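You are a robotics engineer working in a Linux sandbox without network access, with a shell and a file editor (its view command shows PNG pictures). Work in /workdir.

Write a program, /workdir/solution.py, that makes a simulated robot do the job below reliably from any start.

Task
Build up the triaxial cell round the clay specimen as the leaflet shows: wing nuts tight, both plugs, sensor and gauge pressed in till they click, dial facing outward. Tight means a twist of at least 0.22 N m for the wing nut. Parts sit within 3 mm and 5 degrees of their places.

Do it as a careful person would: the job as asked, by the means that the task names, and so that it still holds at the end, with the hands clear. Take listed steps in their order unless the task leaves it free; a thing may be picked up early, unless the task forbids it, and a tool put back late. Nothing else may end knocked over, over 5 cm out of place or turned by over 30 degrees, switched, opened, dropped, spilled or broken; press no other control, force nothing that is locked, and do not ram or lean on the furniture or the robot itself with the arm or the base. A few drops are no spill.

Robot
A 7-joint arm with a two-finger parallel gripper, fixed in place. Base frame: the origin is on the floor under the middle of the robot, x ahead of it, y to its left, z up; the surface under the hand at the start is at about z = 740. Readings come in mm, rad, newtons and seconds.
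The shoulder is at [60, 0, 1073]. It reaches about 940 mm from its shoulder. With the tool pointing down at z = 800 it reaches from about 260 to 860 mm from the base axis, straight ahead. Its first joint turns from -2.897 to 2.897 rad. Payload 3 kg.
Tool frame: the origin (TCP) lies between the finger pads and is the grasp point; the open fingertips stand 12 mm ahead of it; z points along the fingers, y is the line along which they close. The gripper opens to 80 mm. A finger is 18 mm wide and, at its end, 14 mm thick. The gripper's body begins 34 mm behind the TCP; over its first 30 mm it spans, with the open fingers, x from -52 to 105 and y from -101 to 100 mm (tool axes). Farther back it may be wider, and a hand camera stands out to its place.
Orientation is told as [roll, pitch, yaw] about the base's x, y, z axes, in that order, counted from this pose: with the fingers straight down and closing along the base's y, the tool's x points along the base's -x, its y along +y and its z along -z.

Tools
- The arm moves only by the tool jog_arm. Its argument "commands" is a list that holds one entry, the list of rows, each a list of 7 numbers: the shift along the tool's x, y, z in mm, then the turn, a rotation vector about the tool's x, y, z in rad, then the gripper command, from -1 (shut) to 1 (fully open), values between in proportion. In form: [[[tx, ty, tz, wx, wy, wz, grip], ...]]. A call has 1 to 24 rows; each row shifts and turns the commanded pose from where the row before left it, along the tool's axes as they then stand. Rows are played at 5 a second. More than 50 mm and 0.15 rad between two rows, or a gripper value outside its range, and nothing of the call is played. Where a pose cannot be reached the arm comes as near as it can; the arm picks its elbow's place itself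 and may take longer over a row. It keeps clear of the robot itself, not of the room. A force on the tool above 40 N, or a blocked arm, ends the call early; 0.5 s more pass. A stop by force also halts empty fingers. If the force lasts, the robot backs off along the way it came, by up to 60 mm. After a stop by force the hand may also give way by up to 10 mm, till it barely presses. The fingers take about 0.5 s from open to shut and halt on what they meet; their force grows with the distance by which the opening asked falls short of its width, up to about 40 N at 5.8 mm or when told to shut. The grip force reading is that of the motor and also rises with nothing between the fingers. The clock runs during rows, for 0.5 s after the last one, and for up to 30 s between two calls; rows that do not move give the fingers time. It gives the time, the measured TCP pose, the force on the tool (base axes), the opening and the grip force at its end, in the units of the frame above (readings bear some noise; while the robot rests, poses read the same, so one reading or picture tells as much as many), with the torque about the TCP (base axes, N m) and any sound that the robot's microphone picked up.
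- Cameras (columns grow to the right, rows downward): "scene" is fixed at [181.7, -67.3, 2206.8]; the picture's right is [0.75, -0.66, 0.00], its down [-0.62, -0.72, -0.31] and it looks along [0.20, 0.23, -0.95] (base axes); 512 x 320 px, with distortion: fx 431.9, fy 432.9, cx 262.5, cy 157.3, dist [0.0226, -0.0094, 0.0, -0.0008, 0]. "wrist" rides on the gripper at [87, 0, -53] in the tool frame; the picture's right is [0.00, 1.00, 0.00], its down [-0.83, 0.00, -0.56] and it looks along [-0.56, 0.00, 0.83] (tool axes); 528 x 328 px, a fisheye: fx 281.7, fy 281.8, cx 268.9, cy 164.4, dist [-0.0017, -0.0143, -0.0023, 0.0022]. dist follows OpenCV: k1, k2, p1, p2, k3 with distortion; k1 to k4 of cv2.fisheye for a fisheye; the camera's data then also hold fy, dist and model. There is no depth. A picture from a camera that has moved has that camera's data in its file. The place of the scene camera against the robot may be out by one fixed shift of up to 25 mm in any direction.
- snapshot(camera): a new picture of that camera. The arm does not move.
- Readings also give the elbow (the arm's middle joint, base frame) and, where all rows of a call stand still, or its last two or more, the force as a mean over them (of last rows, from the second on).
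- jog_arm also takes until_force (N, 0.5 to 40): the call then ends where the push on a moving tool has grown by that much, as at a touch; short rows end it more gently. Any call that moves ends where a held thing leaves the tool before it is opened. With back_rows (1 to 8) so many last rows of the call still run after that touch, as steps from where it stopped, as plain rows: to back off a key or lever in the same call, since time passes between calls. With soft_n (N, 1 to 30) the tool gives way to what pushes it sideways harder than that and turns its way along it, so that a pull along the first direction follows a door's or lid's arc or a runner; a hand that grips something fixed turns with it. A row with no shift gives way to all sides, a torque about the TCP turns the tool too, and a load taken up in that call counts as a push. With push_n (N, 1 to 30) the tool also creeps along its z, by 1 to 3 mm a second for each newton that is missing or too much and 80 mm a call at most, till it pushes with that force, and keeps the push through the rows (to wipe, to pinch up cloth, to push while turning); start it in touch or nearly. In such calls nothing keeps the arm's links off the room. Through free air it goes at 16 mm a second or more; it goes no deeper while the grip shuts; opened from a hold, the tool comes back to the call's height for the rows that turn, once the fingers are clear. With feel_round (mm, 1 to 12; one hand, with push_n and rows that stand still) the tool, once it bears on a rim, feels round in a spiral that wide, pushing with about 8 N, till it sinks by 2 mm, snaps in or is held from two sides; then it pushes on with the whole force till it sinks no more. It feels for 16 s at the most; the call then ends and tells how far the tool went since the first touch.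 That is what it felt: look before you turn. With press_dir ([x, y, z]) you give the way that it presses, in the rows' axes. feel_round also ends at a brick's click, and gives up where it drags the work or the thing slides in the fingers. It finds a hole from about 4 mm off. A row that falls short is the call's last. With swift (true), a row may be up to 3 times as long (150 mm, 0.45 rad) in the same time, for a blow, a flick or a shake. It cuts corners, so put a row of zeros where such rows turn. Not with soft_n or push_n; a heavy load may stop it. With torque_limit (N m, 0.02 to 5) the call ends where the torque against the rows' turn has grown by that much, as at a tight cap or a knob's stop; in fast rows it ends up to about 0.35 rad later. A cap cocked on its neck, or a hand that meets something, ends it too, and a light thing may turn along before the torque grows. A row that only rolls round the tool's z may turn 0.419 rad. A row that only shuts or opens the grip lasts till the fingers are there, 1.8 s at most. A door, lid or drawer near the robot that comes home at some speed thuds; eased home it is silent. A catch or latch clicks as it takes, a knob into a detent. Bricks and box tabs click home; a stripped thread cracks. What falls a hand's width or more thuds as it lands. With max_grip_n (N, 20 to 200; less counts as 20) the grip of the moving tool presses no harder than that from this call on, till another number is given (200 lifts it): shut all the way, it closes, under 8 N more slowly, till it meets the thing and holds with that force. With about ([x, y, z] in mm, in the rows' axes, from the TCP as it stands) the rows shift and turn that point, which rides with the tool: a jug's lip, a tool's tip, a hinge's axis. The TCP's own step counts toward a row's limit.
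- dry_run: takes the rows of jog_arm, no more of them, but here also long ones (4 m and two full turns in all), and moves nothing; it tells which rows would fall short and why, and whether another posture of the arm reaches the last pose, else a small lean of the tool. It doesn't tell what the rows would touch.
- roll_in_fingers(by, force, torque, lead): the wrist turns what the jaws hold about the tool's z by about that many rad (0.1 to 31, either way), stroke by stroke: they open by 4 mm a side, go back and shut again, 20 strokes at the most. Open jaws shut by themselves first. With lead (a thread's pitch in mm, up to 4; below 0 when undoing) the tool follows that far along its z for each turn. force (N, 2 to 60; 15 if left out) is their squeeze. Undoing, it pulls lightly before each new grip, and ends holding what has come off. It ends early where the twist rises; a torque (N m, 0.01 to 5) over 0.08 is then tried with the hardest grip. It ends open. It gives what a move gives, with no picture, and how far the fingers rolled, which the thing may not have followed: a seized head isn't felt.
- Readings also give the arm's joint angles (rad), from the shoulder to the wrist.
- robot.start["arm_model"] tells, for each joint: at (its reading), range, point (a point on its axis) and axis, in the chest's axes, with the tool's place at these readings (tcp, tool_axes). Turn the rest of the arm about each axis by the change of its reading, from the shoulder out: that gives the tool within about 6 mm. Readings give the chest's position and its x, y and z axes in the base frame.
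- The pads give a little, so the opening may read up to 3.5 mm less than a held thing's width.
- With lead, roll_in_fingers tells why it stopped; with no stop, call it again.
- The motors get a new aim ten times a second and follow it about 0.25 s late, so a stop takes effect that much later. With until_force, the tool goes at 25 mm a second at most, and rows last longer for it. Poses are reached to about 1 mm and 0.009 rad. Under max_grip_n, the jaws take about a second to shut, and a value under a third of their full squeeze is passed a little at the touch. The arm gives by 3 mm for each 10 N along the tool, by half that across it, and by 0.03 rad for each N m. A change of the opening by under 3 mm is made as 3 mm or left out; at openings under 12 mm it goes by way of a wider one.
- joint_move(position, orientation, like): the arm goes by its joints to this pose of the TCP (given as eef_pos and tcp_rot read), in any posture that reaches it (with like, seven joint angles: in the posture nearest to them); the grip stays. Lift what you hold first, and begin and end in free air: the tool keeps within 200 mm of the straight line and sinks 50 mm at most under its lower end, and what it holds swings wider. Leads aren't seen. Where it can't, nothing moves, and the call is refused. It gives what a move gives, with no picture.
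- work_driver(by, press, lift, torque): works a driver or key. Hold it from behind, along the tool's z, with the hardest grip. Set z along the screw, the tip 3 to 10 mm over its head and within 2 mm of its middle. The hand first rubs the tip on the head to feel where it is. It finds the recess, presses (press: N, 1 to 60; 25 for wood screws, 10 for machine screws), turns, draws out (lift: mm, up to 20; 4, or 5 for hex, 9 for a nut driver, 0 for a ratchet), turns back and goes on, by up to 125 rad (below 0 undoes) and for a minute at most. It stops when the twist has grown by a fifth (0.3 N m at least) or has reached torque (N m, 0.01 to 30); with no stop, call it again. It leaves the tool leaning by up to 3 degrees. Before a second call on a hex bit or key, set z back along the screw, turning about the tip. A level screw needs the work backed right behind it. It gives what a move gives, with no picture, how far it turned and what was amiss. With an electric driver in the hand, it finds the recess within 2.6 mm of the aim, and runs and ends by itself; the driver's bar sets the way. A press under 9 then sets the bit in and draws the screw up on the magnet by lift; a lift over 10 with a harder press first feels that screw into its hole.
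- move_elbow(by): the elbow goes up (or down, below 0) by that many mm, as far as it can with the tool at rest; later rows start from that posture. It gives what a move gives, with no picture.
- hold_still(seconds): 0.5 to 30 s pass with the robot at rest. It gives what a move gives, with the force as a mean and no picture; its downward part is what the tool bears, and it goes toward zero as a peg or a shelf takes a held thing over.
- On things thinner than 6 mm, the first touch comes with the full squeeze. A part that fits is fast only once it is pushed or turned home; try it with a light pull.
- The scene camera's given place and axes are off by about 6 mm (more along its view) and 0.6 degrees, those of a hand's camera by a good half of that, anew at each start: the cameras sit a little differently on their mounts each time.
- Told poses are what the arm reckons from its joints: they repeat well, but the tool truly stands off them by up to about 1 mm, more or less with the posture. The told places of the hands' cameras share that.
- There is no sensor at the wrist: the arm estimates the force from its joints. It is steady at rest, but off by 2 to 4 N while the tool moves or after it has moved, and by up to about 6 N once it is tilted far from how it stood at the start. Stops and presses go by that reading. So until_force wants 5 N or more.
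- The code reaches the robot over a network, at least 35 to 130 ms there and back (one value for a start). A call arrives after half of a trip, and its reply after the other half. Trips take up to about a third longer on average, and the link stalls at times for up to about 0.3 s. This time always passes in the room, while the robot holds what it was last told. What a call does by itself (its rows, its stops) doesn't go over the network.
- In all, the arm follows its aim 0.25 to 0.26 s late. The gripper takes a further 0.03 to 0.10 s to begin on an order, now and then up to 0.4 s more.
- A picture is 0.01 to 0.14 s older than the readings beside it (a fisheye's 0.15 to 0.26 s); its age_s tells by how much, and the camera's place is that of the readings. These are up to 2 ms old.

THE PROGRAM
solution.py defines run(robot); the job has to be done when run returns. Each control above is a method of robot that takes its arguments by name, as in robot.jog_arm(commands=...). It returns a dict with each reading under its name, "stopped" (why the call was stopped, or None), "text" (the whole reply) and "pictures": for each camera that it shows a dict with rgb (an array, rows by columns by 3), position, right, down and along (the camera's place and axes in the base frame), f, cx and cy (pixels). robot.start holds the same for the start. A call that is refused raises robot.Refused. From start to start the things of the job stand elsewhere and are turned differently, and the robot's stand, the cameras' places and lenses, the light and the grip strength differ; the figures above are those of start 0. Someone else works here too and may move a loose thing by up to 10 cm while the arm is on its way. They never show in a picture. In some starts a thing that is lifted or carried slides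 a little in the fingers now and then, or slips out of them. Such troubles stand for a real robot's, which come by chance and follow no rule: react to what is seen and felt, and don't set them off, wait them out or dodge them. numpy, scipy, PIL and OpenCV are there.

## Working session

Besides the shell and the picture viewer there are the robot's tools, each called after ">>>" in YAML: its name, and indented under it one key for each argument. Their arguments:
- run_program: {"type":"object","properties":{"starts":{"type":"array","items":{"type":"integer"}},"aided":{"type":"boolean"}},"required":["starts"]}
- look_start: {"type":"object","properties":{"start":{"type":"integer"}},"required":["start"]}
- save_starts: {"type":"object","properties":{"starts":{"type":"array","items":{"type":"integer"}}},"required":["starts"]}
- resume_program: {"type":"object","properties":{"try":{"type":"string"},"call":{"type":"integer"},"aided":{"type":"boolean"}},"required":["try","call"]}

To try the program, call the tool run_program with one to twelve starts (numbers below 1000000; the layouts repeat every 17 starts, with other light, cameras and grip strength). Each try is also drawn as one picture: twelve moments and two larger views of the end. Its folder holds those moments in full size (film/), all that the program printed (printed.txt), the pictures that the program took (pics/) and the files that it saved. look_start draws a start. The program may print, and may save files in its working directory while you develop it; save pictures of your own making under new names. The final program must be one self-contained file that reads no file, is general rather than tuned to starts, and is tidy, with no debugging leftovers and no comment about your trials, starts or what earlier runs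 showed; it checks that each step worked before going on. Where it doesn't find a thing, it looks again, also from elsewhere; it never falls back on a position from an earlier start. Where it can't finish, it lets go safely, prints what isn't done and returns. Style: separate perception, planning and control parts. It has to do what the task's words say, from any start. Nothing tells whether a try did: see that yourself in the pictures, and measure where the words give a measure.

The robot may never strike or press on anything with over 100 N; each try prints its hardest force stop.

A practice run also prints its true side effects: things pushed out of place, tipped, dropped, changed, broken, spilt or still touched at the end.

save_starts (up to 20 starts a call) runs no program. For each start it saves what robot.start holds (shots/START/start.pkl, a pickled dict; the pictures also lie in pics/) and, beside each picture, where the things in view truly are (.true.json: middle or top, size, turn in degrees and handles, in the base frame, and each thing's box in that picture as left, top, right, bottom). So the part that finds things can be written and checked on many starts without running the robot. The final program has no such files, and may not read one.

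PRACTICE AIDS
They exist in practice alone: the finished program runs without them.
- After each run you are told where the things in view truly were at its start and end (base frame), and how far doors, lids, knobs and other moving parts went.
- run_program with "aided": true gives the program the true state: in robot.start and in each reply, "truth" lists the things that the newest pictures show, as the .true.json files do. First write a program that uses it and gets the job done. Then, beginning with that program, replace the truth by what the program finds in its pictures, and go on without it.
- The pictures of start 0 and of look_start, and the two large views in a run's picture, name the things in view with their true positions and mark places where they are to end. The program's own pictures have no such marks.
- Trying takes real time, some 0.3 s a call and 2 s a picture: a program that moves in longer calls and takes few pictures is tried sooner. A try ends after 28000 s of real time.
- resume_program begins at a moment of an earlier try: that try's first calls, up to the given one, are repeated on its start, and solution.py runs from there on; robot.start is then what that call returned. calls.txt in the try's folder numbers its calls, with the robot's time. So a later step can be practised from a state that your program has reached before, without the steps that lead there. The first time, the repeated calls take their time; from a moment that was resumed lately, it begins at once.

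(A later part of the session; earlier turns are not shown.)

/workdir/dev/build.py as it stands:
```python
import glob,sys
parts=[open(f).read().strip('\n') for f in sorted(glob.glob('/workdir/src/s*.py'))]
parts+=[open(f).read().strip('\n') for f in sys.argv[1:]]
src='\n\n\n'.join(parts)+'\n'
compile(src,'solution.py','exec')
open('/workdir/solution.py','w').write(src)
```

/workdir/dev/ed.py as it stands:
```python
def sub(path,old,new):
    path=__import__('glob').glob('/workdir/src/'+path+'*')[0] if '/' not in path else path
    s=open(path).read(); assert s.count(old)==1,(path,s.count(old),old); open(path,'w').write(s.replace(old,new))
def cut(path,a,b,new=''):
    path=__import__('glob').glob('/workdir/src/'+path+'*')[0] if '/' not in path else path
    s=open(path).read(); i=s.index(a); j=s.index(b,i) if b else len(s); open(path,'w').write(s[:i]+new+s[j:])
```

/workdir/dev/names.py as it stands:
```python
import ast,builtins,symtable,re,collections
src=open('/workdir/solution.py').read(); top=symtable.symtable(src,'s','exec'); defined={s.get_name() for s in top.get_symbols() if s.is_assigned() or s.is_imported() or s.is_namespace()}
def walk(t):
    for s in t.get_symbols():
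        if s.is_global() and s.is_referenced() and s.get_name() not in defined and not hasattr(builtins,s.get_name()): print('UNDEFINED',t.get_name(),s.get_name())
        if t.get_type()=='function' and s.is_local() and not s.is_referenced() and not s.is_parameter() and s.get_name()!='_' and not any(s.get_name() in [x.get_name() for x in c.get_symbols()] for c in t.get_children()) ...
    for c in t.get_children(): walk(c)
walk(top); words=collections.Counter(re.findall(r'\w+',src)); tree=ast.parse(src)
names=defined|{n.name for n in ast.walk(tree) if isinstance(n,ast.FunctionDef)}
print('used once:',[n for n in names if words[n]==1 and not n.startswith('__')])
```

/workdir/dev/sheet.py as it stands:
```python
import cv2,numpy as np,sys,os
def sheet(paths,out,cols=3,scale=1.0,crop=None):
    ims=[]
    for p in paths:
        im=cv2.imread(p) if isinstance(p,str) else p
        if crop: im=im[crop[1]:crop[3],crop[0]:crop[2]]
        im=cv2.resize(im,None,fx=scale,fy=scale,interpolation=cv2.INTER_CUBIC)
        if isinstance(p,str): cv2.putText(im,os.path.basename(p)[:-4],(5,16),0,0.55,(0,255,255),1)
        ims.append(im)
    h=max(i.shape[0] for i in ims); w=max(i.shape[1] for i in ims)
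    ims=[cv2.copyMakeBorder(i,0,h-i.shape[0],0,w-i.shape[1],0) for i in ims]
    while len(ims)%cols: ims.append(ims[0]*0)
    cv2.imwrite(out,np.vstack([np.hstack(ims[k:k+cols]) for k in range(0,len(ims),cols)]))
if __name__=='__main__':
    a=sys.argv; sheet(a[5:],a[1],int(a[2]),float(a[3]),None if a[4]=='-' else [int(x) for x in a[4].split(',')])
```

>>> run_program:
  starts: [171,172,173,174,175,176]
  aided: false

```text
start 171: the program ran to its end; ended at 2444 s after 1445 calls; force stops 0; side effects: none; picture: runs/051_start171/film.png
truly, at the start (base frame, mm): cell base middle [585.0, 388.0, 837.0], turned -46.0 degrees; red sealing ring middle [256.0, 430.0, 759.0], turned -46.0 degrees; porous disc middle [141.0, 500.0, 760.0], turned -46.0 degrees; clay specimen middle [799.0, 8.0, 778.0], turned 127.0 degrees; porous disc middle [193.0, 549.0, 760.0], turned -46.0 degrees; brass loading cap middle [599.0, 140.0, 750.0], turned -41.0 degrees; steel ball middle [805.0, 178.0, 747.0], turned 151.0 degrees; clear cell wall middle [415.0, 505.0, 812.0], turned -53.0 degrees; blue cell head middle [446.0, 680.0, 763.0], turned -140.0 degrees; loading ram middle [834.0, -61.0, 778.0], turned -92.0 degrees; wing nut middle [554.0, 88.0, 749.0], turned 138.0 degrees; wing nut middle [899.0, -44.0, 749.0], turned 83.0 degrees; wing nut middle [703.0, -10.0, 749.0], turned -159.0 degrees; wing nut middle [521.0, 222.0, 749.0], turned -115.0 degrees; yellow vent plug middle [734.0, -57.0, 748.0], turned 26.0 degrees; blue pressure sensor middle [699.0, 291.0, 751.0], turned 81.0 degrees
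truly, at the end (base frame, mm): cell base middle [585.0, 388.0, 837.0], turned -46.0 degrees; red sealing ring middle [603.0, 406.0, 764.0], turned 28.0 degrees; clear cell wall middle [604.0, 405.0, 839.0], turned -68.0 degrees; blue cell head middle [603.0, 405.0, 929.0], turned -47.0 degrees; loading ram middle [603.0, 406.0, 947.0], turned -49.0 degrees; wing nut middle [605.0, 481.0, 936.0], turned 84.0 degrees; wing nut middle [602.0, 331.0, 936.0], turned 72.0 degrees; wing nut middle [678.0, 404.0, 936.0], turned -151.0 degrees; wing nut middle [528.0, 408.0, 936.0], turned -49.0 degrees; yellow vent plug middle [576.0, 380.0, 929.0], turned -157.0 degrees; blue pressure sensor middle [482.0, 366.0, 798.0], turned 128.0 degrees; pressure gauge middle [519.0, 326.0, 806.0], turned -46.0 degrees; red blanking plug middle [557.0, 286.0, 785.0], turned -39.0 degrees; ribbed parts board middle [218.0, 470.0, 748.0], turned -46.0 degrees; ball holder middle [670.0, 111.0, 748.0], turned -45.0 degrees; drilled parts block middle [753.0, 152.0, 752.0], turned -45.0 degrees

start 172: the program ran to its end; ended at 2769 s after 1512 calls; force stops 1, the hardest at 40 N; side effects: none; picture: runs/051_start172/film.png
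truly, at the start (base frame, mm): cell base middle [491.0, 288.0, 837.0], turned -41.0 degrees; red sealing ring middle [260.0, 319.0, 759.0], turned -36.0 degrees; porous disc middle [134.0, 367.0, 760.0], turned -36.0 degrees; clay specimen middle [585.0, -114.0, 778.0], turned 13.0 degrees; porous disc middle [177.0, 425.0, 760.0], turned -36.0 degrees; brass loading cap middle [807.0, -45.0, 750.0], turned 11.0 degrees; steel ball middle [700.0, -21.0, 747.0], turned -8.0 degrees; clear cell wall middle [374.0, 498.0, 812.0], turned -92.0 degrees; blue cell head middle [202.0, 621.0, 763.0], turned 30.0 degrees; loading ram middle [661.0, 217.0, 778.0], turned -136.0 degrees; wing nut middle [483.0, 2.0, 749.0], turned 24.0 degrees; wing nut middle [426.0, 82.0, 749.0], turned -113.0 degrees; wing nut middle [745.0, -179.0, 749.0], turned -140.0 degrees; wing nut middle [682.0, -78.0, 749.0], turned -73.0 degrees; yellow vent plug middle [583.0, -18.0, 748.0], turned -12.0 degrees; blue pressure sensor middle [596.0, 112.0, 751.0], turned 119.0 degrees
truly, at the end (base frame, mm): cell base middle [487.0, 289.0, 837.0], turned -43.0 degrees; red sealing ring middle [505.0, 308.0, 764.0], turned 26.0 degrees; clear cell wall middle [505.0, 308.0, 839.0], turned -101.0 degrees; blue cell head middle [505.0, 309.0, 929.0], turned -43.0 degrees; loading ram middle [505.0, 308.0, 947.0], turned -87.0 degrees; wing nut middle [508.0, 233.0, 936.0], turned -70.0 degrees; wing nut middle [580.0, 311.0, 936.0], turned -143.0 degrees; wing nut middle [430.0, 305.0, 936.0], turned 33.0 degrees; wing nut middle [502.0, 383.0, 936.0], turned -71.0 degrees; yellow vent plug middle [480.0, 282.0, 929.0], turned -102.0 degrees; blue pressure sensor middle [386.0, 260.0, 798.0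], turned -46.0 degrees; pressure gauge middle [426.0, 223.0, 806.0], turned -42.0 degrees; red blanking plug middle [467.0, 185.0, 785.0], turned -55.0 degrees; ribbed parts board middle [216.0, 352.0, 748.0], turned -36.0 degrees; ball holder middle [599.0, 40.0, 748.0], turned -45.0 degrees; drilled parts block middle [663.0, 110.0, 752.0], turned -42.0 degrees

start 173: the program ran to its end; ended at 4080 s after 2061 calls; force stops 0; side effects: cell nut on the floor; picture: runs/051_start173/film.png
truly, at the start (base frame, mm): cell base middle [523.0, 482.0, 837.0], turned -44.0 degrees; red sealing ring middle [300.0, 516.0, 759.0], turned -32.0 degrees; porous disc middle [171.0, 555.0, 760.0], turned -32.0 degrees; clay specimen middle [862.0, 227.0, 778.0], turned -120.0 degrees; porous disc middle [210.0, 616.0, 760.0], turned -32.0 degrees; brass loading cap middle [804.0, 275.0, 750.0], turned -85.0 degrees; steel ball middle [568.0, 82.0, 747.0], turned -145.0 degrees; clear cell wall middle [425.0, 668.0, 812.0], turned 14.0 degrees; blue cell head middle [246.0, 832.0, 763.0], turned -106.0 degrees; loading ram middle [391.0, 388.0, 778.0], turned -5.0 degrees; wing nut middle [426.0, 332.0, 749.0], turned -93.0 degrees; wing nut middle [524.0, 183.0, 749.0], turned 29.0 degrees; wing nut middle [742.0, 72.0, 749.0], turned -49.0 degrees; wing nut middle [513.0, 271.0, 749.0], turned -130.0 degrees; yellow vent plug middle [695.0, 19.0, 748.0], turned 137.0 degrees; blue pressure sensor middle [619.0, 117.0, 751.0], turned -132.0 degrees
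truly, at the end (base frame, mm): cell base middle [523.0, 483.0, 837.0], turned -44.0 degrees; red sealing ring middle [542.0, 501.0, 764.0], turned -61.0 degrees; clear cell wall middle [542.0, 501.0, 839.0], turned 13.0 degrees; blue cell head middle [541.0, 501.0, 929.0], turned -44.0 degrees; loading ram middle [391.0, 388.0, 778.0], turned -5.0 degrees; wing nut middle [541.0, 576.0, 936.0], turned 61.0 degrees; wing nut middle [616.0, 502.0, 937.0], turned 77.0 degrees; wing nut middle [467.0, 500.0, 937.0], turned -82.0 degrees; yellow vent plug middle [695.0, 19.0, 748.0], turned 137.0 degrees; blue pressure sensor middle [619.0, 117.0, 751.0], turned -132.0 degrees; pressure gauge middle [672.0, 401.0, 751.0], turned -157.0 degrees; red blanking plug middle [844.0, 154.0, 750.0], turned 165.0 degrees; ball holder middle [634.0, 217.0, 748.0], turned -45.0 degrees; drilled parts block middle [718.0, 258.0, 752.0], turned -45.0 degrees; ribbed parts board middle [254.0, 546.0, 748.0], turned -32.0 degrees
Stopped: the wing nut 4 is nowhere to be seen. Not done: wing nut 4, vent plug, loading ram, red plug, gauge, sensor, tightening the nuts.

start 174: the program ran to its end; ended at 3171 s after 1852 calls; force stops 0; side effects: none; picture: runs/051_start174/film.png
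truly, at the start (base frame, mm): cell base middle [474.0, 356.0, 837.0], turned 104.0 degrees; red sealing ring middle [218.0, 411.0, 759.0], turned -46.0 degrees; porous disc middle [102.0, 479.0, 760.0], turned -46.0 degrees; clay specimen middle [704.0, 282.0, 778.0], turned -156.0 degrees; porous disc middle [154.0, 529.0, 760.0], turned -46.0 degrees; brass loading cap middle [360.0, 199.0, 750.0], turned 19.0 degrees; steel ball middle [713.0, -88.0, 747.0], turned 140.0 degrees; clear cell wall middle [331.0, 518.0, 812.0], turned -52.0 degrees; blue cell head middle [363.0, 715.0, 763.0], turned 23.0 degrees; loading ram middle [909.0, 43.0, 778.0], turned 177.0 degrees; wing nut middle [550.0, 79.0, 749.0], turned 105.0 degrees; wing nut middle [538.0, 182.0, 749.0], turned -141.0 degrees; wing nut middle [815.0, -67.0, 749.0], turned -1.0 degrees; wing nut middle [855.0, 76.0, 749.0], turned 121.0 degrees; yellow vent plug middle [453.0, 53.0, 748.0], turned -174.0 degrees; blue pressure sensor middle [745.0, 153.0, 751.0], turned 125.0 degrees
truly, at the end (base frame, mm): cell base middle [474.0, 356.0, 837.0], turned 103.0 degrees; red sealing ring middle [448.0, 350.0, 764.0], turned -33.0 degrees; porous disc middle [448.0, 352.0, 876.0], turned -33.0 degrees; clay specimen middle [447.0, 351.0, 835.0], turned 7.0 degrees; porous disc middle [449.0, 351.0, 793.0], turned -79.0 degrees; brass loading cap middle [447.0, 352.0, 890.0], turned 2.0 degrees; clear cell wall middle [449.0, 350.0, 839.0], turned -66.0 degrees; blue cell head middle [449.0, 349.0, 929.0], turned 103.0 degrees; loading ram middle [449.0, 349.0, 947.0], turned 42.0 degrees; wing nut middle [488.0, 414.0, 936.0], turned 89.0 degrees; wing nut middle [385.0, 390.0, 936.0], turned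 -155.0 degrees; wing nut middle [409.0, 286.0, 936.0], turned 49.0 degrees; wing nut middle [512.0, 310.0, 936.0], turned 118.0 degrees; yellow vent plug middle [485.0, 358.0, 929.0], turned -31.0 degrees; blue pressure sensor middle [574.0, 323.0, 798.0], turned -67.0 degrees; pressure gauge middle [562.0, 376.0, 806.0], turned 103.0 degrees

start 175: the program ran to its end; ended at 2236 s after 1307 calls; force stops 1, the hardest at 40 N; side effects: none; picture: runs/051_start175/film.png
truly, at the start (base frame, mm): cell base middle [564.0, 379.0, 837.0], turned -47.0 degrees; red sealing ring middle [294.0, 409.0, 759.0], turned -41.0 degrees; porous disc middle [173.0, 468.0, 760.0], turned -41.0 degrees; clay specimen middle [718.0, -42.0, 778.0], turned 5.0 degrees; porous disc middle [220.0, 522.0, 760.0], turned -41.0 degrees; brass loading cap middle [897.0, 126.0, 750.0], turned -97.0 degrees; steel ball middle [459.0, 166.0, 747.0], turned 160.0 degrees; clear cell wall middle [469.0, 611.0, 812.0], turned -132.0 degrees; blue cell head middle [250.0, 699.0, 763.0], turned 162.0 degrees; loading ram middle [731.0, 316.0, 778.0], turned -88.0 degrees; wing nut middle [797.0, -78.0, 749.0], turned -64.0 degrees; wing nut middle [389.0, 276.0, 749.0], turned 43.0 degrees; wing nut middle [442.0, 244.0, 749.0], turned 4.0 degrees; wing nut middle [896.0, -26.0, 749.0], turned -100.0 degrees; yellow vent plug middle [658.0, 164.0, 748.0], turned 22.0 degrees; blue pressure sensor middle [673.0, -88.0, 751.0], turned -149.0 degrees
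truly, at the end (base frame, mm): cell base middle [564.0, 378.0, 837.0], turned -48.0 degrees; red sealing ring middle [583.0, 396.0, 764.0], turned -58.0 degrees; clear cell wall middle [584.0, 396.0, 839.0], turned -163.0 degrees; blue cell head middle [583.0, 396.0, 929.0], turned -48.0 degrees; loading ram middle [583.0, 396.0, 947.0], turned -91.0 degrees; wing nut middle [508.0, 399.0, 936.0], turned -84.0 degrees; wing nut middle [658.0, 393.0, 936.0], turned -104.0 degrees; wing nut middle [586.0, 471.0, 936.0], turned -46.0 degrees; wing nut middle [579.0, 321.0, 936.0], turned -156.0 degrees; yellow vent plug middle [555.0, 372.0, 929.0], turned -135.0 degrees; blue pressure sensor middle [460.0, 359.0, 798.0], turned 146.0 degrees; pressure gauge middle [497.0, 318.0, 806.0], turned -48.0 degrees; red blanking plug middle [534.0, 277.0, 785.0], turned -29.0 degrees; ribbed parts board middle [253.0, 445.0, 748.0], turned -41.0 degrees; ball holder middle [670.0, 111.0, 748.0], turned -45.0 degrees; drilled parts block middle [753.0, 152.0, 752.0], turned -45.0 degrees

start 176: the program ran to its end; ended at 2780 s after 1551 calls; force stops 1, the hardest at 40 N; side effects: none; picture: runs/051_start176/film.png
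truly, at the start (base frame, mm): cell base middle [476.0, 348.0, 837.0], turned -36.0 degrees; red sealing ring middle [275.0, 462.0, 759.0], turned -46.0 degrees; porous disc middle [158.0, 530.0, 760.0], turned -46.0 degrees; clay specimen middle [655.0, -35.0, 778.0], turned 66.0 degrees; porous disc middle [209.0, 580.0, 760.0], turned -46.0 degrees; brass loading cap middle [493.0, 113.0, 750.0], turned 43.0 degrees; steel ball middle [596.0, 97.0, 747.0], turned -91.0 degrees; clear cell wall middle [446.0, 595.0, 812.0], turned 98.0 degrees; blue cell head middle [301.0, 705.0, 763.0], turned -65.0 degrees; loading ram middle [608.0, 23.0, 778.0], turned 94.0 degrees; wing nut middle [726.0, -104.0, 749.0], turned -117.0 degrees; wing nut middle [839.0, -34.0, 749.0], turned 116.0 degrees; wing nut middle [788.0, -170.0, 749.0], turned -91.0 degrees; wing nut middle [669.0, 255.0, 749.0], turned -69.0 degrees; yellow vent plug middle [678.0, 66.0, 748.0], turned 105.0 degrees; blue pressure sensor middle [791.0, -116.0, 751.0], turned -130.0 degrees
truly, at the end (base frame, mm): cell base middle [476.0, 348.0, 837.0], turned -36.0 degrees; red sealing ring middle [491.0, 370.0, 764.0], turned -96.0 degrees; clear cell wall middle [492.0, 370.0, 839.0], turned 81.0 degrees; blue cell head middle [492.0, 370.0, 929.0], turned -36.0 degrees; loading ram middle [491.0, 370.0, 947.0], turned 133.0 degrees; wing nut middle [417.0, 358.0, 936.0], turned -108.0 degrees; wing nut middle [565.0, 381.0, 936.0], turned 166.0 degrees; wing nut middle [503.0, 295.0, 936.0], turned 15.0 degrees; wing nut middle [480.0, 443.0, 936.0], turned -154.0 degrees; yellow vent plug middle [470.0, 340.0, 929.0], turned -73.0 degrees; blue pressure sensor middle [378.0, 308.0, 798.0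], turned 144.0 degrees; pressure gauge middle [423.0, 276.0, 806.0], turned -36.0 degrees; red blanking plug middle [467.0, 243.0, 785.0], turned -70.0 degrees; ribbed parts board middle [236.0, 501.0, 748.0], turned -46.0 degrees
```

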